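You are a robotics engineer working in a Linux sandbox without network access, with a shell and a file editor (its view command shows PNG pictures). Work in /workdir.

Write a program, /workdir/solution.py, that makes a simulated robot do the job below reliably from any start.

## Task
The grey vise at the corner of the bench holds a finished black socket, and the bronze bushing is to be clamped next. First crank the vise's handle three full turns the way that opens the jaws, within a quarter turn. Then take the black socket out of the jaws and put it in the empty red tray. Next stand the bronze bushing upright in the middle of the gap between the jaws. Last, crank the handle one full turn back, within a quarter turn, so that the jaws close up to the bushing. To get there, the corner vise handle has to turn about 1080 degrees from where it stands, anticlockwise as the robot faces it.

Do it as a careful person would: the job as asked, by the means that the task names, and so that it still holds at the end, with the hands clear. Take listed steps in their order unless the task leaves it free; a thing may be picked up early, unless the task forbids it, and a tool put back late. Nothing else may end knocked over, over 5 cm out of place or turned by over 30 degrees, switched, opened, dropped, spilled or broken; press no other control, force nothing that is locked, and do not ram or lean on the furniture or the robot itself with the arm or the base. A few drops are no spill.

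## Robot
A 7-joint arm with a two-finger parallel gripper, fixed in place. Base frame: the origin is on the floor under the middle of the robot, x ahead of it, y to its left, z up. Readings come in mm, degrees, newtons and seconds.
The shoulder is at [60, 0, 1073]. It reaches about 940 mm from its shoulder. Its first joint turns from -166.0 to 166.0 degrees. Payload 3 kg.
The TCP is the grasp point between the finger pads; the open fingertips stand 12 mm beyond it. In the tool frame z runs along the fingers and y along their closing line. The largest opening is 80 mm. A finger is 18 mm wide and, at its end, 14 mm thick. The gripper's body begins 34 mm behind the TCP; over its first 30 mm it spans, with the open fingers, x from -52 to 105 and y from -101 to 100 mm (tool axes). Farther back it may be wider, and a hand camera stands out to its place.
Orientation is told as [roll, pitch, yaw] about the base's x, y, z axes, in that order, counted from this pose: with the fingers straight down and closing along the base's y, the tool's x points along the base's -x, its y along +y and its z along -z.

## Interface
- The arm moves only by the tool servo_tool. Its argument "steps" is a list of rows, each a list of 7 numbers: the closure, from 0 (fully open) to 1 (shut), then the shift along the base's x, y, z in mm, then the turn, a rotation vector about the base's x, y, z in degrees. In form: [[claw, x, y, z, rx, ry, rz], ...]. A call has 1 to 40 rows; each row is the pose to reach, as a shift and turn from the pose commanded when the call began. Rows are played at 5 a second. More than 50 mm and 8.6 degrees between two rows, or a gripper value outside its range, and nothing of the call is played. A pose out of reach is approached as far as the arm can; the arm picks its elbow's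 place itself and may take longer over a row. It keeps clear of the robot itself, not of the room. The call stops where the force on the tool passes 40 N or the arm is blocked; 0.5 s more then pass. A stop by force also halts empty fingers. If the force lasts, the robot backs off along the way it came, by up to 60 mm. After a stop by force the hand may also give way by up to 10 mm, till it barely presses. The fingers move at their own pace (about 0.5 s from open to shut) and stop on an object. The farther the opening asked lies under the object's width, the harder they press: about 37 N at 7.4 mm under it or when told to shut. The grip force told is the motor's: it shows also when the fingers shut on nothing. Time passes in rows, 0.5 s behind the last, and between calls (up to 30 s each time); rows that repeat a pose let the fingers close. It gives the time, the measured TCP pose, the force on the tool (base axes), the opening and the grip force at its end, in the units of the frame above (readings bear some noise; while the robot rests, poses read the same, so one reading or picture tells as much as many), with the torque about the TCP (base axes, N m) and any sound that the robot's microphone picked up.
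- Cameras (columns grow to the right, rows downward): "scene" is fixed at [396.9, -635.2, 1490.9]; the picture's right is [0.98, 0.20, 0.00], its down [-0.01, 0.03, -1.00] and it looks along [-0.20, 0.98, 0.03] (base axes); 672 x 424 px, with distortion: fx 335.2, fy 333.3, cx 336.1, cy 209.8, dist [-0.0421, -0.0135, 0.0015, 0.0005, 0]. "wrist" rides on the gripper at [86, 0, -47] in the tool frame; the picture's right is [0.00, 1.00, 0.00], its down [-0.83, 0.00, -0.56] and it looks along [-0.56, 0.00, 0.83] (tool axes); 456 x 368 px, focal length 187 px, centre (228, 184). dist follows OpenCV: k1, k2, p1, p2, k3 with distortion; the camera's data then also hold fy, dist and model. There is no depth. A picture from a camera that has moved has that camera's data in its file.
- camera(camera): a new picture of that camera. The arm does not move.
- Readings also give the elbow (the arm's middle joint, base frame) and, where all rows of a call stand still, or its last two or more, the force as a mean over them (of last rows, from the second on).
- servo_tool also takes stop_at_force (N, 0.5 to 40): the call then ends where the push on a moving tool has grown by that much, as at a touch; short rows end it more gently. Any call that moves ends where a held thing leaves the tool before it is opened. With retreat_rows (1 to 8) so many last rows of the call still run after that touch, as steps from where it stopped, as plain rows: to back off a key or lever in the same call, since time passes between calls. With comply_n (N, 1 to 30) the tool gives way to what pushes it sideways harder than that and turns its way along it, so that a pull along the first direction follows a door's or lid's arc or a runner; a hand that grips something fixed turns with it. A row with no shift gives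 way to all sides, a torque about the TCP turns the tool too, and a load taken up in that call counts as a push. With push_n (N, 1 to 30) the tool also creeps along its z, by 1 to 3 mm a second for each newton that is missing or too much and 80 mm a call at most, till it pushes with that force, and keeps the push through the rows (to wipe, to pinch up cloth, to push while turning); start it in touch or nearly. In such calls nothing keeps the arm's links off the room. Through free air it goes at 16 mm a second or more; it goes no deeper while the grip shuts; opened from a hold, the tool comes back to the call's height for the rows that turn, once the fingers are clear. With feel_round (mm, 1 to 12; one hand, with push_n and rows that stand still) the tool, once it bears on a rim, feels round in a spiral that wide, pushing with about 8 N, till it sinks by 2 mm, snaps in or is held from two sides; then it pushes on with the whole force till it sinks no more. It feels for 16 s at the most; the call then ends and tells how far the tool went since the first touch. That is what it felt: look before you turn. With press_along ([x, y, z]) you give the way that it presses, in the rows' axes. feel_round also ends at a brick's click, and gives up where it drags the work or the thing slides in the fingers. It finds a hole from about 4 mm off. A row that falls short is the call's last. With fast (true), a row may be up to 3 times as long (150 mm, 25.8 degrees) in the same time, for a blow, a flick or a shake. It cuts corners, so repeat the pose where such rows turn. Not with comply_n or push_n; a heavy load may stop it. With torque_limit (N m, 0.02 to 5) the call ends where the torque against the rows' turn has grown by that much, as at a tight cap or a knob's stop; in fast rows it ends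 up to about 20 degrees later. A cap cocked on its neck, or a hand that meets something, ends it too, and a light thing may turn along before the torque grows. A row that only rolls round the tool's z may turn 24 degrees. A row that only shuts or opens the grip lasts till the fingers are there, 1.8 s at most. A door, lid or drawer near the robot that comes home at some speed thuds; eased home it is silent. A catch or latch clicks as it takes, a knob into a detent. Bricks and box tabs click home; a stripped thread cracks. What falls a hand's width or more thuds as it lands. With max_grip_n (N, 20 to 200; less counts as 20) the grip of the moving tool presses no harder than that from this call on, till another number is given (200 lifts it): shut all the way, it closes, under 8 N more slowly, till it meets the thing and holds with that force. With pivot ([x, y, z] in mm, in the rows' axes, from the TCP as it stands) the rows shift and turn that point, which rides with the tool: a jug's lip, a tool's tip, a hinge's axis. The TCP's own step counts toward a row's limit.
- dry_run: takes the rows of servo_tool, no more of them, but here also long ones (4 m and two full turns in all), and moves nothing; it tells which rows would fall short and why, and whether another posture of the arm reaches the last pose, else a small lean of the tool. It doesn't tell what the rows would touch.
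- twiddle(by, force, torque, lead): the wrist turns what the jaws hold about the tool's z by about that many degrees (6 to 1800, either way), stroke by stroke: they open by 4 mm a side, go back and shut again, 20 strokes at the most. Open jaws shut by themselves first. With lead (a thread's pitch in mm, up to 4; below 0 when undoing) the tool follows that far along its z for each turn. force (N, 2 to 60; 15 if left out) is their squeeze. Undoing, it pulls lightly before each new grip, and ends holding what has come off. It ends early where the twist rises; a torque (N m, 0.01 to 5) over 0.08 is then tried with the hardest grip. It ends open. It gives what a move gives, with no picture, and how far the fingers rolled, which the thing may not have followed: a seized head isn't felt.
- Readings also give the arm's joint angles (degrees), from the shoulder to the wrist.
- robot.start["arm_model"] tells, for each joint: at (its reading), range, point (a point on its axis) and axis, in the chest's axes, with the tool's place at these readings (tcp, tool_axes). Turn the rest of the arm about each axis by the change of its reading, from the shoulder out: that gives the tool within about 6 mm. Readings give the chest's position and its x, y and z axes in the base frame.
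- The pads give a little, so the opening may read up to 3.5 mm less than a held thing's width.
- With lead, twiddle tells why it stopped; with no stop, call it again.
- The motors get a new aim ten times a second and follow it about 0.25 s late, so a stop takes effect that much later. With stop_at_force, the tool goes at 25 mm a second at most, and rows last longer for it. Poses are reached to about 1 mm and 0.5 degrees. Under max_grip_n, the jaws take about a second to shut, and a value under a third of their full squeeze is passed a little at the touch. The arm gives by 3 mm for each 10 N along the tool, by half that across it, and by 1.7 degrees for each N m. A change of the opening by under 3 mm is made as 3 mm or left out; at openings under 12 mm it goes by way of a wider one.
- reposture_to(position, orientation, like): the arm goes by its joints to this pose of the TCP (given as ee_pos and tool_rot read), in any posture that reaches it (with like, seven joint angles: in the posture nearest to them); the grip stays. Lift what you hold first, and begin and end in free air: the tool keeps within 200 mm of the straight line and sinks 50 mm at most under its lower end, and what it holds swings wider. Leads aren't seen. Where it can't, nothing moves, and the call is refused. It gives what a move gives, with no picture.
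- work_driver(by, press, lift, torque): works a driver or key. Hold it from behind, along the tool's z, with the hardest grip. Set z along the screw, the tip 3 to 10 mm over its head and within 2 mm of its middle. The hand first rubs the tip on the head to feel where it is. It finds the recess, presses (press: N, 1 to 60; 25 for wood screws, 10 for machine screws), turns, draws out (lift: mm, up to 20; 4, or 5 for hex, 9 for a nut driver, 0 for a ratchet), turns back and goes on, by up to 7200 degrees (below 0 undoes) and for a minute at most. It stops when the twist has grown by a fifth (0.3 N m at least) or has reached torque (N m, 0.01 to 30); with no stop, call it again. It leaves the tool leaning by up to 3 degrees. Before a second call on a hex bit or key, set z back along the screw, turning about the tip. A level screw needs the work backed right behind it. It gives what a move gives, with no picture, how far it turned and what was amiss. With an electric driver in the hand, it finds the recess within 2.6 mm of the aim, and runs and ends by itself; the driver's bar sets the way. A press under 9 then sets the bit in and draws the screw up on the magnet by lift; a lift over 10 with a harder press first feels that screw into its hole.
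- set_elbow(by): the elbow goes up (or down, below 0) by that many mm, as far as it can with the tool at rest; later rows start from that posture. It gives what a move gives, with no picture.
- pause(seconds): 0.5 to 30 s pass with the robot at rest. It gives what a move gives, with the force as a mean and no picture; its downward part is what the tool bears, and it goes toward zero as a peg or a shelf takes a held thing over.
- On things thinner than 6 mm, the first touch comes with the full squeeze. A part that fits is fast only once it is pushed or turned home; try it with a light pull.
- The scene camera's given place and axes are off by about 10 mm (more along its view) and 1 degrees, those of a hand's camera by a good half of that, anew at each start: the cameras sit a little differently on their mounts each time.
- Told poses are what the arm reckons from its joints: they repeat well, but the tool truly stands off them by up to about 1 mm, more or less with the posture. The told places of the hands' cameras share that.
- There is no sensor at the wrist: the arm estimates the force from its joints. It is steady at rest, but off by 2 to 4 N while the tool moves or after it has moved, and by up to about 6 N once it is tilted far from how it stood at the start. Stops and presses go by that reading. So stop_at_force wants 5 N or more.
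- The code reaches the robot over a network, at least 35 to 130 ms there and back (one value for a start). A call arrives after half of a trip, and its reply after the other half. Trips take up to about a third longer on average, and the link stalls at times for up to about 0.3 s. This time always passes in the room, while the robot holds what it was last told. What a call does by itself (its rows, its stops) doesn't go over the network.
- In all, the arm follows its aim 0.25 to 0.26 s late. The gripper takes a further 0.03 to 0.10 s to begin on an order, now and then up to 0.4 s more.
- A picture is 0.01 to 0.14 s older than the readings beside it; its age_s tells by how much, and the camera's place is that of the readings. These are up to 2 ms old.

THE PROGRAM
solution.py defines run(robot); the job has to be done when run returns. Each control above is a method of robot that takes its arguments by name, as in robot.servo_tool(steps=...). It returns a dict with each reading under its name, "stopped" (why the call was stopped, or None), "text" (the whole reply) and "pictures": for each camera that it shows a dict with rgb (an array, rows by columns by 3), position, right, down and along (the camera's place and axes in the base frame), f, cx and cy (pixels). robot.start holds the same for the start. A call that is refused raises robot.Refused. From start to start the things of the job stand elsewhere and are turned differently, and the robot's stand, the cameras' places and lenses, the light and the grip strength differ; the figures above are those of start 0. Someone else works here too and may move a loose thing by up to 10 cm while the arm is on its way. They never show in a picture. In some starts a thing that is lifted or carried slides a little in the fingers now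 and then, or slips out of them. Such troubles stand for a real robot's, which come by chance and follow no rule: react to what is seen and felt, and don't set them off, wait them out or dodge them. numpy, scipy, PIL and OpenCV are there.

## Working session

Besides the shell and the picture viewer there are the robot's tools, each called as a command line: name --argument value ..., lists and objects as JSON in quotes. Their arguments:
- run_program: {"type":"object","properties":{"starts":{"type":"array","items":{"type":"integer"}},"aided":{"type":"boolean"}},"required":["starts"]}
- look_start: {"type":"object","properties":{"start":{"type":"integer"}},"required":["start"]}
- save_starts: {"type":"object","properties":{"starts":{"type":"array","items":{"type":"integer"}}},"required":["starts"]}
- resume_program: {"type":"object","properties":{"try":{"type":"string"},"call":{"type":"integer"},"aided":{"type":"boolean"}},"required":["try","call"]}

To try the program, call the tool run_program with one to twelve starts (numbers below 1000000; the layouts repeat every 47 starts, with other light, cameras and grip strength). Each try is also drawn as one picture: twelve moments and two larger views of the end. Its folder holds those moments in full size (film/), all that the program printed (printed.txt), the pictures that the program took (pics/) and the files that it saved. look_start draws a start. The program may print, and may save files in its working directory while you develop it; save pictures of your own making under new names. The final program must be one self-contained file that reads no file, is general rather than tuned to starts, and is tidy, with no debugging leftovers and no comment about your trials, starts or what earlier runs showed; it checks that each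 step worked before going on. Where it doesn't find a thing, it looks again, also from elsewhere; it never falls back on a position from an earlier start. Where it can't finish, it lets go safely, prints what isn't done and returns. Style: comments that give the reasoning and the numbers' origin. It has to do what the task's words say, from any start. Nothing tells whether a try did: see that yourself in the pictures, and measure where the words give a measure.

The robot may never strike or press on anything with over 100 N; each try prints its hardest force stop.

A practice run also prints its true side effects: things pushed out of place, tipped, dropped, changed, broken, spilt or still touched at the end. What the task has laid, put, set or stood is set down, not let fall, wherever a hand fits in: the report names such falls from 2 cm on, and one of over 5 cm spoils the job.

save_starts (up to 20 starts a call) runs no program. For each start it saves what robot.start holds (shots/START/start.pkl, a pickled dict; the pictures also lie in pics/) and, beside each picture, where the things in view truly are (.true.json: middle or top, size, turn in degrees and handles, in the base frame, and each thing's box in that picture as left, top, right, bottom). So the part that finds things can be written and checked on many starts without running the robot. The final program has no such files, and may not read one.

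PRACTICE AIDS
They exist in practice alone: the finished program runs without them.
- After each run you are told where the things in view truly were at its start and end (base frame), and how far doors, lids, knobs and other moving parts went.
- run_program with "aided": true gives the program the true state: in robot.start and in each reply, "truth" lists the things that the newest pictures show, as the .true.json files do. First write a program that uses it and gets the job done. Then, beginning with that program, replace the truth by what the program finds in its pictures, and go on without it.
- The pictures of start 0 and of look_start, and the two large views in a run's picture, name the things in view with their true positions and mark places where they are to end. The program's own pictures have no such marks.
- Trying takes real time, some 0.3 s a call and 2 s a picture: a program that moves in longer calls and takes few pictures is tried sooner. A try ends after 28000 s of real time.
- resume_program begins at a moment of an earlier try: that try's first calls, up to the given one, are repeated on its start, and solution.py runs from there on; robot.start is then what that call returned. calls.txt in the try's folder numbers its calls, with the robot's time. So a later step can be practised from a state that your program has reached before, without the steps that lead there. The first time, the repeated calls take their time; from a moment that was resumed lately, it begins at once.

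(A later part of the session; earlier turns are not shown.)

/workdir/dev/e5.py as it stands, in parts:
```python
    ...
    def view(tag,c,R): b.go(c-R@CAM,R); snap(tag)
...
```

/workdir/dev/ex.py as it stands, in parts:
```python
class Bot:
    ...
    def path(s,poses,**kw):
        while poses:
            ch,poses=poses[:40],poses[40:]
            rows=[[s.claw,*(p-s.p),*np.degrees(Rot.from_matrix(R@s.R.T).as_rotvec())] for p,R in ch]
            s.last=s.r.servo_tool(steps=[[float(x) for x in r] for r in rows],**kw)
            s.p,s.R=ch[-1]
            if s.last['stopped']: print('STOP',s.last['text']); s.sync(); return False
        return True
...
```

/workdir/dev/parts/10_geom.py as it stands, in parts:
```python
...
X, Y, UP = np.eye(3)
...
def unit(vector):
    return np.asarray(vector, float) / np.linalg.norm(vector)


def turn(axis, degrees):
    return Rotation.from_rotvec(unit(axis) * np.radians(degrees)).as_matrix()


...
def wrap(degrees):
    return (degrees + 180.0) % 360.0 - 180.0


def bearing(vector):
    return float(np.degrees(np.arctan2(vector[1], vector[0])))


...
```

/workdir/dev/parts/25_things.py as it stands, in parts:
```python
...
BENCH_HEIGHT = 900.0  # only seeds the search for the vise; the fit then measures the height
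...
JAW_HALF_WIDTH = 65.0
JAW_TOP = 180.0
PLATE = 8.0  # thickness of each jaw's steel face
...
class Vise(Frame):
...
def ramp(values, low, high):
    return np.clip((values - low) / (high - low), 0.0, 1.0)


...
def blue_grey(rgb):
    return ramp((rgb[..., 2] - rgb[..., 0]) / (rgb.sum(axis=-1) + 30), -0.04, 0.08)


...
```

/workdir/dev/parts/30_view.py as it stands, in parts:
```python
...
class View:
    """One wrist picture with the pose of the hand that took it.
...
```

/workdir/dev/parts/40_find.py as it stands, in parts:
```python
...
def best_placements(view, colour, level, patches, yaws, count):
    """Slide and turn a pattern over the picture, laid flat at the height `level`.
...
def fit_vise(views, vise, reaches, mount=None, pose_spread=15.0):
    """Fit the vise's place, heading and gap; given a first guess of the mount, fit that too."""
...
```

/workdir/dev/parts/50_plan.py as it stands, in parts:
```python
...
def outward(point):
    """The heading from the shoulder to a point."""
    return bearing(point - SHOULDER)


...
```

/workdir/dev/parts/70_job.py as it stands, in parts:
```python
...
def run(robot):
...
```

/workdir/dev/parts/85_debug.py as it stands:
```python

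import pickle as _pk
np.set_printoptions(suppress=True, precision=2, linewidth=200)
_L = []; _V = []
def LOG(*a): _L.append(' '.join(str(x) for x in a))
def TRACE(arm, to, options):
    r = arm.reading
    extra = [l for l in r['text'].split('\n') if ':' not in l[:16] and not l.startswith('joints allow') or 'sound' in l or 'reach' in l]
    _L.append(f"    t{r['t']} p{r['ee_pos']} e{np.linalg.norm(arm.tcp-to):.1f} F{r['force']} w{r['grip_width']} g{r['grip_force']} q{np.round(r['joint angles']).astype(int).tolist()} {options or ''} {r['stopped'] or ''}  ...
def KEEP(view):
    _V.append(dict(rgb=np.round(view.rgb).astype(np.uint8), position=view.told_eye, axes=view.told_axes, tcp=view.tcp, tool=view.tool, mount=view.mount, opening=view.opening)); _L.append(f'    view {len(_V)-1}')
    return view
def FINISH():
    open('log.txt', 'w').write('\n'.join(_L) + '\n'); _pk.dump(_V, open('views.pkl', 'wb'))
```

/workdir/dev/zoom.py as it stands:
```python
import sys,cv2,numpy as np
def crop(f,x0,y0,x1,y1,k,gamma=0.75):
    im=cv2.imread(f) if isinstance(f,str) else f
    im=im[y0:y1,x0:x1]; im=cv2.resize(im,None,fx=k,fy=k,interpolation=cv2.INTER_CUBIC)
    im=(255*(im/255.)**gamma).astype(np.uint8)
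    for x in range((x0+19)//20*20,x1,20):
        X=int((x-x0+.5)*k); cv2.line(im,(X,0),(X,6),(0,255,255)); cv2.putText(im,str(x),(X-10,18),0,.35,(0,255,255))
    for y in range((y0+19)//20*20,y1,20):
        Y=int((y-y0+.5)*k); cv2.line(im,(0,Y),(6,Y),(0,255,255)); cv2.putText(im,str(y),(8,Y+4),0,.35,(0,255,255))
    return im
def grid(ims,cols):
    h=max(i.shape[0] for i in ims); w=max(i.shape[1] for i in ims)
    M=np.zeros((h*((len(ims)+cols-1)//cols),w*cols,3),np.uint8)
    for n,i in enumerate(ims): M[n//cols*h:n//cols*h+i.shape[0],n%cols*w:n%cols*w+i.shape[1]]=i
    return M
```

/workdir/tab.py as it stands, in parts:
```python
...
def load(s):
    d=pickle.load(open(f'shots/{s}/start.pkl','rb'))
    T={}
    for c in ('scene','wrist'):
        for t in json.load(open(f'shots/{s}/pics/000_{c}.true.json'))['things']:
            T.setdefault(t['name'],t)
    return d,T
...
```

```bash
cd /workdir/runs; for s in 0 5; do echo == $s; cat 011_start$s/log.txt | cut -c1-420; done; for s in 7 11 32; do echo == $s; tail -12 011_start$s/log.txt | cut -c1-420; done
```

```text
== 0
    t2.4 p[-44.8, 482.8, 1250.0] e0.5 F[1.1, -0.1, 0.6] w80.1 g0.1 q[49, -17, 45, 105, 12, 88, 92]   
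    t4.2 p[-44.6, 483.2, 1250.5] e0.7 F[0.9, -1.1, 1.6] w80.1 g0.2 q[34, -26, 53, 107, 24, 87, 119]   ["out of reach, approached as far as the arm can: row 6 (row 6: the arm would meet the robot's body; short by 0.0 mm and 8.0 degrees)"]
    t4.9 p[-44.3, 483.2, 1250.4] e0.8 F[0.6, -0.9, 1.1] w80.1 g0.0 q[34, -26, 53, 107, 24, 87, 119]   ["out of reach, approached as far as the arm can: row 1 (row 1: the arm would meet the robot's body; short by 0.0 mm and 7.0 degrees)"]
== 5
    t2.4 p[46.2, 416.7, 1249.9] e0.2 F[0.7, 0.3, -0.6] w80.0 g0.1 q[65, -27, 21, 118, 9, 88, 83]   
    t4.4 p[46.4, 416.6, 1250.0] e0.2 F[0.5, -0.1, 0.5] w80.0 g0.1 q[56, -31, 25, 120, 17, 86, 119]   ["out of reach, approached as far as the arm can: row 7 (row 7: the arm would meet the robot's body; short by 0.0 mm and 10.0 degrees)"]
    t5.2 p[46.4, 416.6, 1250.1] e0.3 F[0.5, -0.1, 0.5] w80.0 g0.0 q[56, -31, 25, 120, 17, 86, 119]   ["out of reach, approached as far as the arm can: row 1 (row 1: the arm would meet the robot's body; short by 0.0 mm and 7.0 degrees)"]
== 7
    t59.2 p[342.9, 528.8, 1250.2] e0.4 F[-0.4, -1.3, -2.5] w80.1 g0.1 q[63, -14, -1, 129, 0, 16, -180]   
    t61.7 p[59.9, 599.8, 1249.6] e0.5 F[-1.0, -0.3, -1.6] w80.1 g0.0 q[79, -15, 11, 129, 7, 16, -185]   
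    view 15
sweep 90.0 0.4470588235294118
    t63.5 p[-94.9, 579.5, 1250.4] e0.6 F[-0.9, -0.8, -2.2] w80.1 g0.1 q[90, -15, 15, 129, 11, 16, -188]   
    view 16
sweep 105.0 0.41379310344827586
    t66.4 p[-240.4, 520.0, 1249.3] e0.9 F[-0.1, -2.6, 0.2] w80.1 g0.0 q[141, -15, -21, 129, -14, 16, -170]   
    view 17
sweep 120.0 0.36619718309859156
    t68.4 p[-278.8, 489.6, 1250.0] e107.6 F[-1.0, -0.1, -0.9] w80.1 g0.2 q[164, -19, -38, 128, -31, 19, -158]   ["out of reach, approached as far as the arm can: row 2 (row 2: the arm would meet the robot's body; short by 29.0 mm and 3.0 degrees)"]
    t69.1 p[-278.5, 489.8, 1250.0] e107.9 F[-0.8, 0.0, -1.0] w80.1 g0.1 q[164, -19, -38, 128, -31, 18, -158]   ["out of reach, approached as far as the arm can: row 1 (row 1: the arm would meet the robot's body; short by 36.0 mm and 3.0 degrees)"]
== 11
    t59.6 p[342.9, 529.2, 1250.3] e0.3 F[0.2, 0.7, 3.6] w80.0 g0.1 q[61, -14, 1, 129, 0, 15, -180]   
    t62.0 p[60.4, 600.0, 1249.5] e0.6 F[0.2, -0.2, 1.7] w80.0 g0.0 q[79, -15, 11, 129, 8, 15, -186]   
    view 15
sweep 90.0 0.27586206896551724
    t64.0 p[-94.6, 579.1, 1250.3] e0.9 F[0.4, 1.4, 2.3] w80.0 g0.0 q[89, -15, 16, 129, 12, 16, -189]   
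    view 16
sweep 105.0 0.3069306930693069
    t67.0 p[-240.5, 519.8, 1249.5] e0.7 F[-0.2, 0.6, 2.0] w80.0 g0.0 q[140, -15, -20, 129, -15, 16, -169]   
    view 17
sweep 120.0 0.5102040816326531
    t68.9 p[-280.1, 489.2, 1249.8] e106.3 F[0.7, 0.7, 1.8] w80.0 g0.1 q[163, -19, -38, 128, -30, 18, -158]   ["out of reach, approached as far as the arm can: row 2 (row 2: the arm would meet the robot's body; short by 28.0 mm and 3.0 degrees)"]
    t69.7 p[-279.8, 489.4, 1249.8] e106.7 F[0.7, 0.6, 1.8] w80.0 g0.1 q[163, -19, -38, 128, -30, 18, -158]   ["out of reach, approached as far as the arm can: row 1 (row 1: the arm would meet the robot's body; short by 35.0 mm and 3.0 degrees)"]
== 32
    t60.7 p[342.8, 529.3, 1249.4] e0.6 F[-1.5, 0.3, -3.2] w79.9 g0.0 q[61, -14, 1, 129, 0, 15, -179]   
    t63.1 p[60.0, 598.9, 1251.0] e1.5 F[-0.4, -1.4, -2.0] w79.9 g0.1 q[81, -15, 9, 129, 6, 16, -185]   
    view 15
sweep 90.0 0.42857142857142855
    t65.1 p[-95.2, 580.6, 1249.2] e1.3 F[1.3, 0.7, -2.3] w79.9 g0.1 q[89, -15, 16, 128, 12, 16, -188]   
    view 16
sweep 105.0 0.45588235294117646
    t68.2 p[-239.7, 518.7, 1250.4] e1.0 F[0.5, 0.2, -2.0] w79.9 g0.0 q[140, -16, -20, 129, -15, 16, -169]   
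    view 17
sweep 120.0 0.2
    t70.2 p[-279.2, 488.6, 1250.0] e106.7 F[-0.3, 0.7, -1.7] w79.9 g0.0 q[164, -19, -38, 128, -31, 18, -158]   ["out of reach, approached as far as the arm can: row 2 (row 2: the arm would meet the robot's body; short by 28.0 mm and 3.0 degrees)"]
    t71.0 p[-279.0, 488.8, 1250.1] e106.9 F[-0.4, 0.5, -1.6] w79.9 g0.2 q[164, -19, -38, 128, -31, 18, -158]   ["out of reach, approached as far as the arm can: row 1 (row 1: the arm would meet the robot's body; short by 36.0 mm and 3.0 degrees)"]
```

```bash
cd /workdir/runs; for s in 2 44 8; do echo == $s; grep -v '^    ' 011_start$s/log.txt | cut -c1-200; done; cat /workdir/dev/base.py
```

```text
== 2
sweep -30.0 0.45652173913043476
sweep -45.0 0.5533980582524272
sweep -60.0 0.5
sweep -75.0 0.5333333333333333
sweep -15.0 0.6179775280898876
sweep -0.0 0.8155339805825242
confirm 0.9514563106796117
vise Vise(origin=array([859.58, 169.62, 899.69]), yaw=np.float64(-0.05239848164358046), gap=np.float64(46.08285837092063)) 0.9450757575757576 [ 7.03  8.46 -1.28  0.4   0.19  0.24] 0.28795798135661244 
knob 0.28795798135661244 0.17825339814515928 0.5454545454545454
knob 1080.2879579813566 -0.2542445363833963 0.6818181818181818
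gap 64.07382166229164 64.00753101830735 0.9523809523809523 1079.7457554636167
tray Tray(origin=array([ 887.6 , -174.71,  899.69]), yaw=np.float64(100.0))
in tray None
located bushing [878.57   0.23 934.53] [  19.15 -169.37   -0.16]
located socket [ 815.75  169.89 1035.27] [-43.84   0.23  98.08]
pick [ 815.75  169.89 1035.27] [ 815.4   168.79 1035.2 ]
held [ 7.78  0.04 25.68] [-0.3   0.   -0.95] (array([ 6.3 ,  0.5 , 26.93]), array([-0.3 ,  0.01, -0.95]))
tray again Tray(origin=array([ 887.6 , -174.71,  899.69]), yaw=np.float64(100.0)) Tray(origin=array([ 890.88, -174.39,  899.69]), yaw=np.float64(101.0))
set down [ 0.15  0.2  -0.22] stopped in row 11: the force on the tool changed by as much as was asked; the commanded pose now lies on the row's line, as far along as the tool got [1.3, -0.4, 1.8]
tray Tray(origin=array([ 889.5 , -174.45,  899.69]), yaw=np.float64(100.0))
in tray [ 8.23 -0.47  4.1 ]
located bushing [878.61  -0.28 934.48] [  19.18 -169.88   -0.21]
pick [878.61  -0.28 934.48] [880.23   0.79 933.93]
held [ 3.57  0.38 16.85] [-0.22  0.   -0.98] (array([ 0.9 , -0.02, 18.23]), array([-0.22,  0.  , -0.98]))
held [ 0.9  -0.02 18.23] [-0.22  0.   -0.98] (array([ 1.03, -0.5 , 18.39]), array([-0.21,  0.  , -0.98]))
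set down [ 0.18  0.17 -1.07] stopped in row 11: the force on the tool changed by as much as was asked; the commanded pose now lies on the row's line, as far along as the tool got [-0.2, -1.8, -2.3]
located bushing [ 821.64  167.9  1032.68] [-37.95  -1.76  97.99]
pick [ 821.64  167.9  1032.68] [ 825.2   169.99 1032.03]
held [ 4.92 -0.15 19.57] [-0.22  0.   -0.98] (array([ 1.47,  0.26, 21.14]), array([-0.22,  0.01, -0.97]))
held [ 1.47  0.26 21.14] [-0.22  0.01 -0.97] (array([ 1.63,  0.01, 20.82]), array([-0.22,  0.01, -0.98]))
set down [-0.02  0.08 -0.85] stopped in row 12: the force on the tool changed by as much as was asked; the commanded pose now lies on the row's line, as far along as the tool got [0.9, 1.8, -0.3]
located bushing [ 824.34  169.36 1032.27] [-35.24  -0.29  97.58]
pick [ 824.34  169.36 1032.27] [ 822.03  171.26 1032.29]
held [ 3.98 -0.06 16.46] [-0.22 -0.01 -0.98] (array([ 0.92, -0.28, 17.2 ]), array([-0.21, -0.  , -0.98]))
held [ 0.92 -0.28 17.2 ] [-0.21 -0.   -0.98] (array([ 1.95,  0.09, 15.47]), array([-0.2 , -0.  , -0.98]))
set down [ 0.48 -0.22  1.46] stopped in row 10: the force on the tool changed by as much as was asked; the commanded pose now lies on the row's line, as far along as the tool got [0.4, 0.9, -2.5]
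located bushing [ 826.55  169.03 1032.34] [-33.03  -0.62  97.65]
knob 1079.7457554636167 0.1720208123775251 0.625
knob 720.2879579813566 -0.04350974923585227 0.5681818181818182
gap 58.07733390874409 58.05130330003818 0.953125 719.9564902507641
located bushing [ 832.52  168.99 1032.31] [-27.06  -0.66  97.62]
== 44
sweep 30.0 0.5280898876404494
sweep 45.0 0.941747572815534
confirm 0.9805825242718447
vise Vise(origin=array([487.9 , 729.79, 900.56]), yaw=np.float64(45.124859502571795), gap=np.float64(46.28813139245755)) 0.9499036608863198 [ -5.58  -0.34 -12.62  -0.24   0.25  -0.08] -0.0134134810753
knob -0.0134134810753892 0.0474617544631144 0.7045454545454546
knob 1079.9865865189247 -0.11542891911000197 0.6363636363636364
gap 64.28643113515697 63.78843038137905 0.9784172661870504 1079.88457108089
tray Tray(origin=array([762.88, 578.8 , 900.56]), yaw=np.float64(45.0))
in tray None
located bushing [619.3  628.81 935.52] [  21.15 -164.37   -0.04]
located socket [ 457.63  698.92 1036.2 ] [-43.23  -0.34  98.14]
pick [ 457.63  698.92 1036.2 ] [ 457.45  698.1  1036.31]
held [10.14  0.44 26.11] [-0.34  0.   -0.94] (array([11.36,  0.4 , 23.98]), array([-0.3 , -0.  , -0.96]))
tray again Tray(origin=array([762.88, 578.8 , 900.56]), yaw=np.float64(45.0)) Tray(origin=array([762.88, 578.8 , 900.56]), yaw=np.float64(45.0))
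set down [-0.32  0.25 -0.06] stopped in row 11: the force on the tool changed by as much as was asked; the commanded pose now lies on the row's line, as far along as the tool got [1.8, 1.1, -0.9]
tray Tray(origin=array([761.89, 580.39, 900.56]), yaw=np.float64(45.0))
in tray [-61.45  -2.3    4.06]
located bushing [616.37 631.2  935.41] [  20.78 -160.6    -0.14]
pick [616.37 631.2  935.41] None
located bushing [616.21 631.69 935.4 ] [  21.01 -160.15   -0.16]
pick [616.21 631.69 935.4 ] [616.64 631.92 935.01]
held [ 8.9   0.22 20.13] [-0.38  0.   -0.93] (array([ 7.12, -0.91, 19.44]), array([-0.34, -0.01, -0.94]))
held [ 7.12 -0.91 19.44] [-0.34 -0.01 -0.94] (array([ 8.2 , -0.32, 17.77]), array([-0.31, -0.01, -0.95]))
set down [ 0.1  -0.13  3.91] stopped in row 6: the force on the tool changed by as much as was asked; the commanded pose now lies on the row's line, as far along as the tool got [0.8, -0.9, -2.9]
located bushing [ 463.73  705.73 1033.2 ] [-34.1    0.15  97.64]
knob 1079.88457108089 -0.41277096354988885 0.6590909090909091
knob 719.9865865189246 0.1883880634421473 0.7613636363636364
gap 58.291494751532845 58.173397271325236 0.9577464788732394 720.1883880634422
located bushing [ 471.3   710.45 1033.62] [-25.41  -1.89  98.06]
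== 8
sweep 45.0 0.8640776699029126
confirm 0.9805825242718447
vise Vise(origin=array([453.09, 764.75, 898.98]), yaw=np.float64(45.04966576973488), gap=np.float64(46.495673951677034)) 0.9398907103825137 [-5.97  0.74 -5.67  0.16  0.08 -0.6 ] -0.013690604408168383 
knob -0.013690604408168383 0.29952262555320885 0.6818181818181818
knob 1079.986309395592 -0.36525575660755294 0.6590909090909091
gap 64.48981453247372 64.05769862802447 0.9076923076923077 1079.6347442433926
tray Tray(origin=array([740.93, 530.35, 898.98]), yaw=np.float64(126.0))
in tray None
located bushing [590.16 674.63 933.91] [  33.06 -160.67   -0.08]
located socket [ 421.75  733.95 1034.69] [-43.94   0.42  98.21]
import numpy as np, cv2, pickle, json
from scipy.spatial.transform import Rotation as Rot
from scipy.optimize import least_squares
R0=np.diag([-1.,1,-1]); UP=np.array([0,0,1.])
def unit(a): a=np.asarray(a,float); return a/np.linalg.norm(a)
def rot(axis,deg): return Rot.from_rotvec(unit(axis)*np.radians(deg)).as_matrix()
def R_of(rpy): return Rot.from_euler('xyz',rpy,degrees=True).as_matrix()@R0
def rpy_of(R): return Rot.from_matrix(R@R0).as_euler('xyz',degrees=True)
def tool(yaw,tilt,roll=0):
    "fingers tilt outward along heading yaw; roll 0: camera on robot side/below, 180: far side/above"
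    return rot(UP,yaw)@rot([0,1,0],-tilt)@R0@rot(UP,roll)
class Arm:
    def __init__(s,st):
        m=st['arm_model']; s.at=np.array(m['at']); s.rng=np.array(m['range'])
        C=np.array(st['chest axes']).T; c=np.array(st['chest position'])
        s.pt=np.array(m['point'])@C.T+c; s.ax=np.array(m['axis'])@C.T; s.ax/=np.linalg.norm(s.ax,axis=1)[:,None]
        s.tcp=C@np.array(m['tcp'])+c; s.R=C@np.array(m['tool_axes']).T
    def fk(s,q):
        R=np.eye(3); t=np.zeros(3); P=[];A=[]
        Rs=Rot.from_rotvec(s.ax*np.radians(np.asarray(q)-s.at)[:,None]).as_matrix()
        for i in range(7):
            P.append(R@s.pt[i]+t); A.append(R@s.ax[i])
            t=t+R@(s.pt[i]-Rs[i]@s.pt[i]); R=R@Rs[i]
        return R@s.tcp+t,R@s.R,np.array(P),np.array(A)
    def ik(s,p,R,q0,it=60,margin=2):
        q=np.array(q0,float); lo=s.rng[:,0]+margin; hi=s.rng[:,1]-margin
        for k in range(it):
            tp,tR,P,A=s.fk(q)
            e=np.r_[(p-tp)/300,Rot.from_matrix(R@tR.T).as_rotvec()]
            if np.linalg.norm(e)<1e-3: break
            J=np.vstack([np.cross(A,tp-P).T/300,A.T])
            w=np.ones(7)
            for _ in range(3):
                Jw=J*w; dq=np.degrees(w*(Jw.T@np.linalg.solve(Jw@Jw.T+1e-3*np.eye(6),e)))
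                bad=((q<=lo+1e-6)&(dq<0))|((q>=hi-1e-6)&(dq>0))
                if not bad.any(): break
                w[bad]=0
            dq*=min(1,15/np.abs(dq).max()); q=np.clip(q+dq,lo,hi)
        return q,np.linalg.norm(e)*300
```

```bash
cd /workdir/dev; cat load.py; cat t1.py | head -40; for s in 7 11 32; do grep sweep ../runs/011_start$s/log.txt | awk '{printf "%s:%.2f ", $2, $3}'; echo; grep confirm ../runs/011_start$s/log.txt; done
```

```text
import glob,pickle,sys,time,os
os.chdir('/workdir/dev')
for f in sorted(glob.glob('parts/[1-8]*.py')): exec(compile(open(f).read(),f,'exec'))
from base import R_of
from zoom import grid
np.set_printoptions(suppress=True,precision=1,linewidth=170)
def draw(view,Ps,k=2,ok=None):
    im=cv2.resize(view.rgb[...,::-1].astype(np.uint8),None,fx=k,fy=k,interpolation=cv2.INTER_CUBIC)
    for P in Ps:
        if len(P)==0: continue
        f,nn,w=view.snap(P,2); p=view.project(P); ok=(np.abs(((p.mean(1)-f)*nn).sum(1))<1)&(w>.3)
        for (a,b),o in zip(np.clip(p,-2000,2000),ok): cv2.line(im,tuple((((a+.5)*k-.5)*16).astype(int)),tuple((((b+.5)*k-.5)*16).astype(int)),(0,255,0) if o else (255,0,255),1,cv2.LINE_AA,4)
    return im
from load import *
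out=[]
for f in sorted(glob.glob('../runs/009*/views.pkl')):
    log,T=pickle.load(open(f,'rb')); m=np.zeros(6)
    h=T['corner vise handle']; u=-unit(h['axis']); true=Vise(np.array(h['pivot'])+138*u-78*UP,bearing(u),46.5)
    V={l[0]:View(l[1],l[2],R_of(l[3]),80,m) for l in log}
    t0=time.time(); s=''
    best=(None,0)
    for k in V:
        if k[0]=='s':
            v,sh=spot_vise(V[k],46.5)
            if v: s+=f' {k}:{sh:.2f}/{np.linalg.norm(v.origin-true.origin):.0f}'
            if sh>best[1]: best=(v,sh)
    t1=time.time(); v,sh=spot_vise(V['A'],46.5); s+=f' A:{sh:.2f}'
    v,sh=calibrate([V[k] for k in 'ABCGDEF'],v); t2=time.time()
    print(f.split('/')[2],s,'|',true.local(v.origin),round(v.yaw-true.yaw,2),round(v.gap,2),round(sh,2),m,f'{t1-t0:.1f}s {t2-t1:.1f}s')
    a,sh=find_knob([V['E'],V['F']],v); t3=time.time(); H=v.hider()
    s=f'   knob {a:.1f} {sh:.2f} {t3-t2:.1f}s tray'
    for k in 'ACD':
        t=find_tray(V[k],v); s+=f' {k}:'+(str((t.origin-T['scrap tray']['top'])[:2]) if t else '-')
    s+='\n   sock'
    for k in 'ABCD':
        t=find_standing([V[k]],SOCKET,spots(v,(-v.gap+15,-15),(-40,40),SLIDE_TOP,2),H); s+=f' {k}:'+(str((t.centre-T['impact socket']['centre'])[:2]) if t else '-')
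    s+=' bush'
    for k in 'ACDE':
        t=find_standing([V[k]],BUSHING,spots(v,(-30,250),(-450,-90),0,3),H); s+=f' {k}:'+(str((t.centre-T['bronze bushing']['centre'])[:2]) if t else '-')
    print(s); out.append((V,v,T,true))
pickle.dump([(m_,v.origin,v.yaw,v.gap) for m_,v in [(o[0]['A'].mount,o[1]) for o in out]],open('cal.pkl','wb'))
0.0:0.38 15.0:0.38 30.0:0.44 45.0:0.38 60.0:0.31 75.0:0.45 -15.0:0.39 -30.0:0.46 -45.0:0.48 -60.0:0.56 -75.0:0.48 -90.0:0.29 -105.0:0.28 -120.0:0.27 -135.0:0.26 90.0:0.45 105.0:0.41 120.0:0.37 
15.0:0.49 30.0:0.47 45.0:0.35 60.0:0.46 75.0:0.48 0.0:0.56 -15.0:0.60 -30.0:0.53 -45.0:0.36 -60.0:0.33 -75.0:0.42 -90.0:0.29 -105.0:0.19 -120.0:0.47 -135.0:0.24 90.0:0.28 105.0:0.31 120.0:0.51 
30.0:0.35 45.0:0.29 60.0:0.46 75.0:0.39 15.0:0.41 0.0:0.38 -15.0:0.29 -30.0:0.43 -45.0:0.43 -60.0:0.58 -75.0:0.41 -90.0:0.28 -105.0:0.34 -120.0:0.24 -135.0:0.39 90.0:0.43 105.0:0.46 120.0:0.20 
```

```bash
cd /workdir/dev; cat >> load.py <<'EOF'
def views_of(run, blur=False):
    "the pictures of a run as Views (already blurred once)"
    out=[]; m=None
    for d in pickle.load(open(f'/workdir/runs/{run}/views.pkl','rb')):
        if m is None: m=np.array(d['mount'])
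        pic=dict(rgb=d['rgb'],position=d['position'],right=d['axes'][:,0],down=d['axes'][:,1],along=d['axes'][:,2],f=d.get('f',187.),cx=228,cy=184)
        v=View(pic,d['tcp'],d['tool'],d['opening'],m); v.rgb=d['rgb'].astype(np.float32); out.append(v)
    return out
def show(ims,path,cols=3):
    h=max(i.shape[0] for i in ims); w=max(i.shape[1] for i in ims)
    rows=(len(ims)+cols-1)//cols; S=np.zeros((rows*h,cols*w,3),np.uint8)
    for k,i in enumerate(ims): S[k//cols*h:k//cols*h+i.shape[0],k%cols*w:k%cols*w+i.shape[1]]=i
    cv2.imwrite(path,S)
def raw(v): return v.rgb[...,::-1].astype(np.uint8)
EOF
cat > t2.py <<'EOF'
from load import *
ims=[]
for s,k in ((7,1),(11,3),(32,4)):
    v=views_of(f'011_start{s}')[k]; ims.append(raw(v))
for s,k in ((7,1),(11,3),(32,4)):
    v=views_of(f'011_start{s}')[k]; ims.append(np.dstack([blue_grey(v.rgb)*255]*3).astype(np.uint8))
show(ims,'/tmp/a.png')
EOF
python3 t2.py; cat ../runs/011_start7/pics/*wrist.json | head -30 | tr -d '\n' | cut -c1-600; ls ../runs/011_start7/pics | head -5
```

```text
{"position": [360.2, -30.0, 1326.1], "right": [0.0006, 1.0, -0.0006], "down": [0.8273, -0.0002, 0.5618], "along": [0.5618, -0.0008, -0.8273], "f": 186.8, "cx": 228.0, "cy": 184.0, "age_s": 0.024}{"position": [678.9, 1.2, 1345.8], "right": [-0.0036, -1.0, 0.0023], "down": [-0.9644, 0.0028, -0.2647], "along": [0.2647, -0.0031, -0.9644], "f": 186.8, "cx": 228.0, "cy": 184.0, "age_s": 0.015}{"position": [658.1, 161.6, 1345.5], "right": [0.2585, -0.9661, 0.0034], "down": [-0.9284, -0.2493, -0.2756], "along": [0.2672, 0.0681, -0.9613], "f": 186.8, "cx": 228.0, "cy": 184.0, "age_s": 0.045}{"position"
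000_scene.json
000_scene.png
000_wrist.json
000_wrist.png
006_wrist.json
```

View /tmp/a.png

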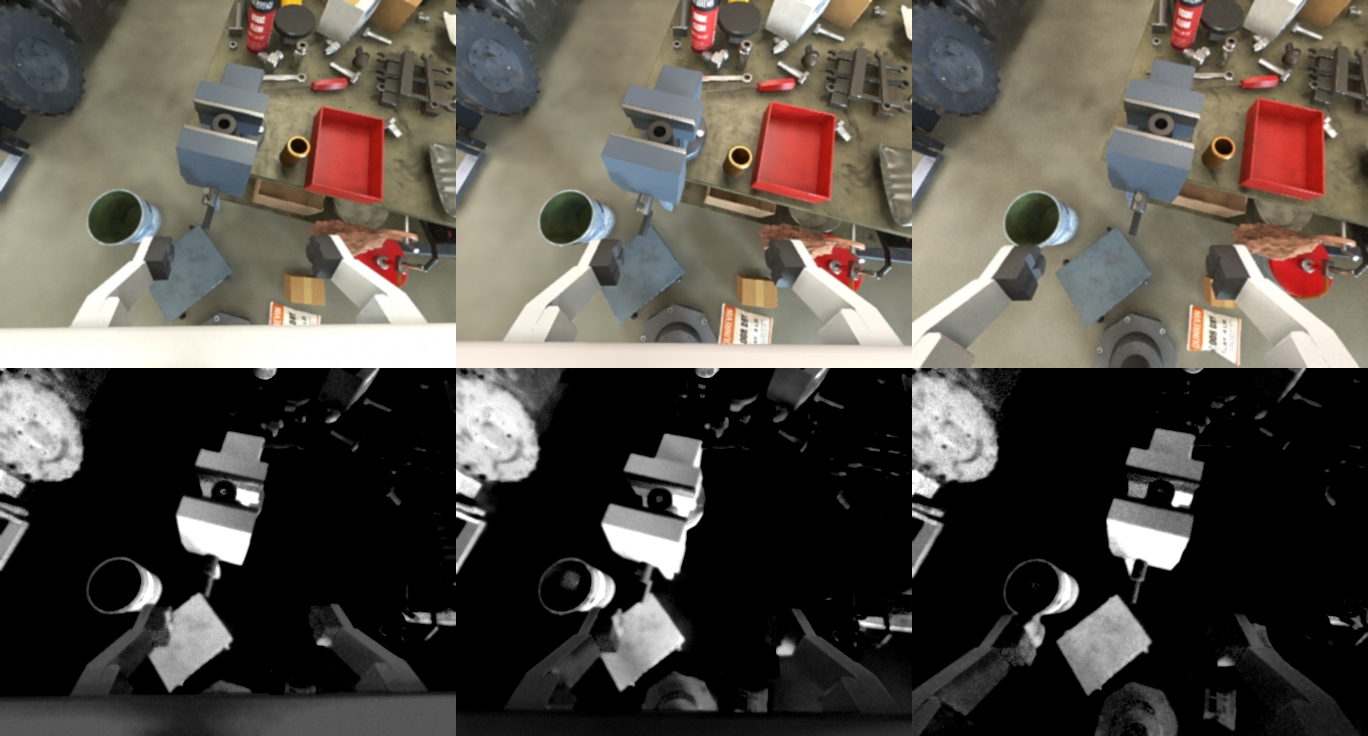

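```bash
cd /workdir/dev; sed -i "s/mount=view.mount, opening=view.opening/mount=view.mount, opening=view.opening, f=view.focal/" parts/85_debug.py
cat >> load.py <<'EOF'
PIV={}
def true_vise(start,gap=46.5):
    import json
    T=json.load(open(glob.glob(f'/workdir/shots/{start%47}/pics/*scene.true.json')[0]))
    T=T if isinstance(T,list) else T.get('things',T)
    h=[t for t in (T.values() if isinstance(T,dict) else T) if isinstance(t,dict) and 'pivot' in t][0]
    u=-unit(h['axis']); return Vise(np.array(h['pivot'])+138*u-78*UP,bearing(u),gap)
EOF
ls ../shots/7 ../shots/7/pics; head -c 700 ../shots/7/pics/*scene.true.json; python3 -c "
from load import *
for s in range(47):
    try: v=true_vise(s); print(s,v.origin[:2].round(),round(v.yaw),end='; ')
    except Exception as e: print(s,'ERR',repr(e),end='; ')"
```

```text
../shots/7:
pics
start.pkl

../shots/7/pics:
000_scene.json
000_scene.png
000_scene.true.json
000_wrist.json
000_wrist.png
000_wrist.true.json
{"time_s": 0.0, "things": [{"name": "corner vise handle", "centre": [712.0, 220.0, 962.0], "handles": [[681.0, 220.0, 910.0]], "moves": "turns", "axis": [-1.0, 0.0, 0.0], "pivot": [723.0, 220.0, 978.0], "now": 2790.0, "shut_open": [0.0, 5760.0], "box": [233, 286, 258, 335]}, {"name": "impact socket", "centre": [835.0, 220.0, 1035.0], "size": [44.0, 44.0, 75.0], "yaw": 0.0, "tilt": 0, "foot_top_z": [998.0, 1073.0], "box": [275, 266, 289, 292]}, {"name": "scrap tray", "top": [926.0, -71.0, 904.0], "size": [140.0, 200.0], "yaw": 91.0}, {"name": "bronze bushing", "centre": [891.0, 57.0, 935.0], "size": [56.0, 56.0, 70.0], "yaw": -87.0, "tilt": 0, "foot_top_z": [900.0, 970.0], "box": [317, 309, 30 [419. 730.] 45; 1 [ 730. -418.] -45; 2 [861. 170.] 0; 3 [419. 730.] 45; 4 [419. 730.] 45; 5 [419. 730.] 45; 6 [419. 730.]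 45; 7 [861. 220.] 0; 8 [454. 765.] 45; 9 [ 730. -418.] -45; 10 [811. 220.] 0; 11 [419. 730.] 45; 12 [811. 220.] 0; 13 [ 730. -418.] -45; 14 [ 730. -419.] -45; 15 [811. 220.] 0; 16 [454. 765.] 45; 17 [ 730. -418.] -45; 18 [811. 220.] 0; 19 [811. 220.] 0; 20 [419. 730.] 45; 21 [811. 220.] 0; 22 [ 730. -418.] -45; 23 [419. 730.] 45; 24 [419. 730.] 45; 25 [419. 730.] 45; 26 [419. 730.] 45; 27 [419. 730.] 45; 28 [ 730. -419.] -45; 29 [811. 220.] 0; 30 [419. 730.] 45; 31 [419. 730.] 45; 32 [861. 170.] 0; 33 [ 730. -419.] -45; 34 [454. 765.] 45; 35 [ 730. -419.] -45; 36 [ 730. -418.] -45; 37 [861. 170.] 0; 38 [811. 220.] 0; 39 [419. 730.] 45; 40 [419. 730.] 45; 41 [861. 170.] 0; 42 [ 730. -419.] -45; 43 [811. 220.] 0; 44 [489. 730.] 45; 45 [419. 730.] 45; 46 [419. 730.] 45; 
```

```bash
cd /workdir/dev; cat > t3.py <<'EOF'
from load import *
from multiprocessing import Pool
def blue2(rgb): return ramp((rgb[..., 2] - rgb[..., 0]) / (rgb.sum(axis=-1) + 30), -0.04, 0.03)
def spot2(view, gap):
    half, front = JAW_HALF_WIDTH, -gap - PLATE
    patches = [(PLATE, 49, -half, half, 0.5), (front - 55, front, -half, half, 0.5),
               (-gap+3, -3, -22, 22, -0.4),
               (front - 38, 49, half, half + 16, -0.3), (front - 38, 49, -half - 16, -half, -0.3)]
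    yaws = outward(view.tcp) + np.arange(-75.0, 76.0, 5.0)
    best = (None, 0.0, 0, 0)
    for k,(score, x, y, yaw) in enumerate(best_placements(view, blue2, BENCH_HEIGHT + JAW_TOP, patches, yaws, 4)):
        if score > 0.2:
          for dx in (0,-10,10):
            vise, share, _ = fit_vise([view], Vise(np.array([x, y, BENCH_HEIGHT])+turn(UP,yaw)@(dx*X), yaw, gap), (8, 5, 3, 2))
            best = max(best, (vise, share,k,score), key=lambda pair: pair[1])
    return best
def job(run):
    s=int(run.split('start')[1]); true=true_vise(s); V=views_of(run); V[0].mount[:]=0; out=f'{run}:'
    L=open(f'/workdir/runs/{run}/log.txt').read().split('\n')
    ks=[int(L[i-1].split()[1]) for i,l in enumerate(L) if l.startswith(('sweep','confirm'))]; fp=0; t0=time.time()
    for k in ks:
        v,sh,n,sc=spot2(V[k],46.0); d=wrap(outward(V[k].tcp)-outward(true.origin))
        ok=v is not None and np.linalg.norm(v.origin-true.origin)<25 and abs(wrap(v.yaw-true.yaw))<4
        if abs(d)<32: out+=f' [{d:.0f}] {sh:.2f}{"" if ok else "X"}#{n}/{sc:.2f}'
        if not ok: fp=max(fp,sh)
    return out+f' fp {fp:.2f} {(time.time()-t0)/max(1,len(ks)):.1f}s'
if __name__=='__main__':
    runs=[r.split('/')[3] for r in sorted(glob.glob('/workdir/runs/01*/views.pkl')) if os.path.getsize(r)>1000]
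    for o in Pool(6).map(job,runs): print(o)
EOF
nproc; OMP_NUM_THREADS=1 python3 t3.py
```

```text
2
010_start1: [2] 0.92#0/0.73 [1] 0.93#0/0.70 fp 0.00 1.5s
011_start11: [-19] 0.92#0/0.58 [-4] 0.84#0/0.70 [11] 0.98#0/0.67 [26] 0.36X#2/0.44 fp 0.67 1.0s
011_start13: [-13] 0.83#1/0.51 [0] 0.96#0/0.75 fp 0.00 1.5s
011_start16: [-18] 0.43X#0/0.45 [0] 0.99#0/0.66 fp 0.54 1.5s
011_start2: [-27] 0.53X#0/0.61 [-12] 0.82#2/0.40 [1] 0.95#0/0.66 fp 0.60 1.5s
011_start32: [18] 0.86#0/0.65 [3] 0.92#0/0.76 [-12] 0.89#1/0.50 [-27] 0.63X#0/0.42 fp 0.66 1.0s
011_start34: [-18] 0.44X#1/0.46 [-3] 0.44X#3/0.36 [12] 0.91#1/0.49 [1] 0.24X#1/0.38 fp 0.44 1.4s
011_start4: [-4] 0.82#1/0.64 [1] 0.97#0/0.85 fp 0.00 1.5s
011_start44: [-30] 0.56X#0/0.59 [-15] 0.44X#1/0.43 [0] 0.98#0/0.61 fp 0.56 1.4s
011_start7: [-15] 0.85#0/0.58 [-0] 0.95#0/0.75 [15] 0.91#0/0.70 [30] 0.39X#1/0.48 [-30] 0.51X#1/0.42 fp 0.67 0.7s
011_start8: [-18] 0.49X#2/0.44 [0] 0.98#0/0.46 fp 0.49 1.2s
```

```bash
cd /workdir/dev; cat > t2.py <<'EOF'
from t3 import *
ims=[]; V=[views_of('011_start34')[k] for k in (1,3)]+[views_of('011_start8')[1]]
ims=[raw(v)[:260] for v in V]+[np.dstack([blue2(v.rgb)*255]*3).astype(np.uint8)[:260] for v in V]
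show(ims,'/tmp/a.png')
EOF
python3 t2.py
```

```text
(no output)
```

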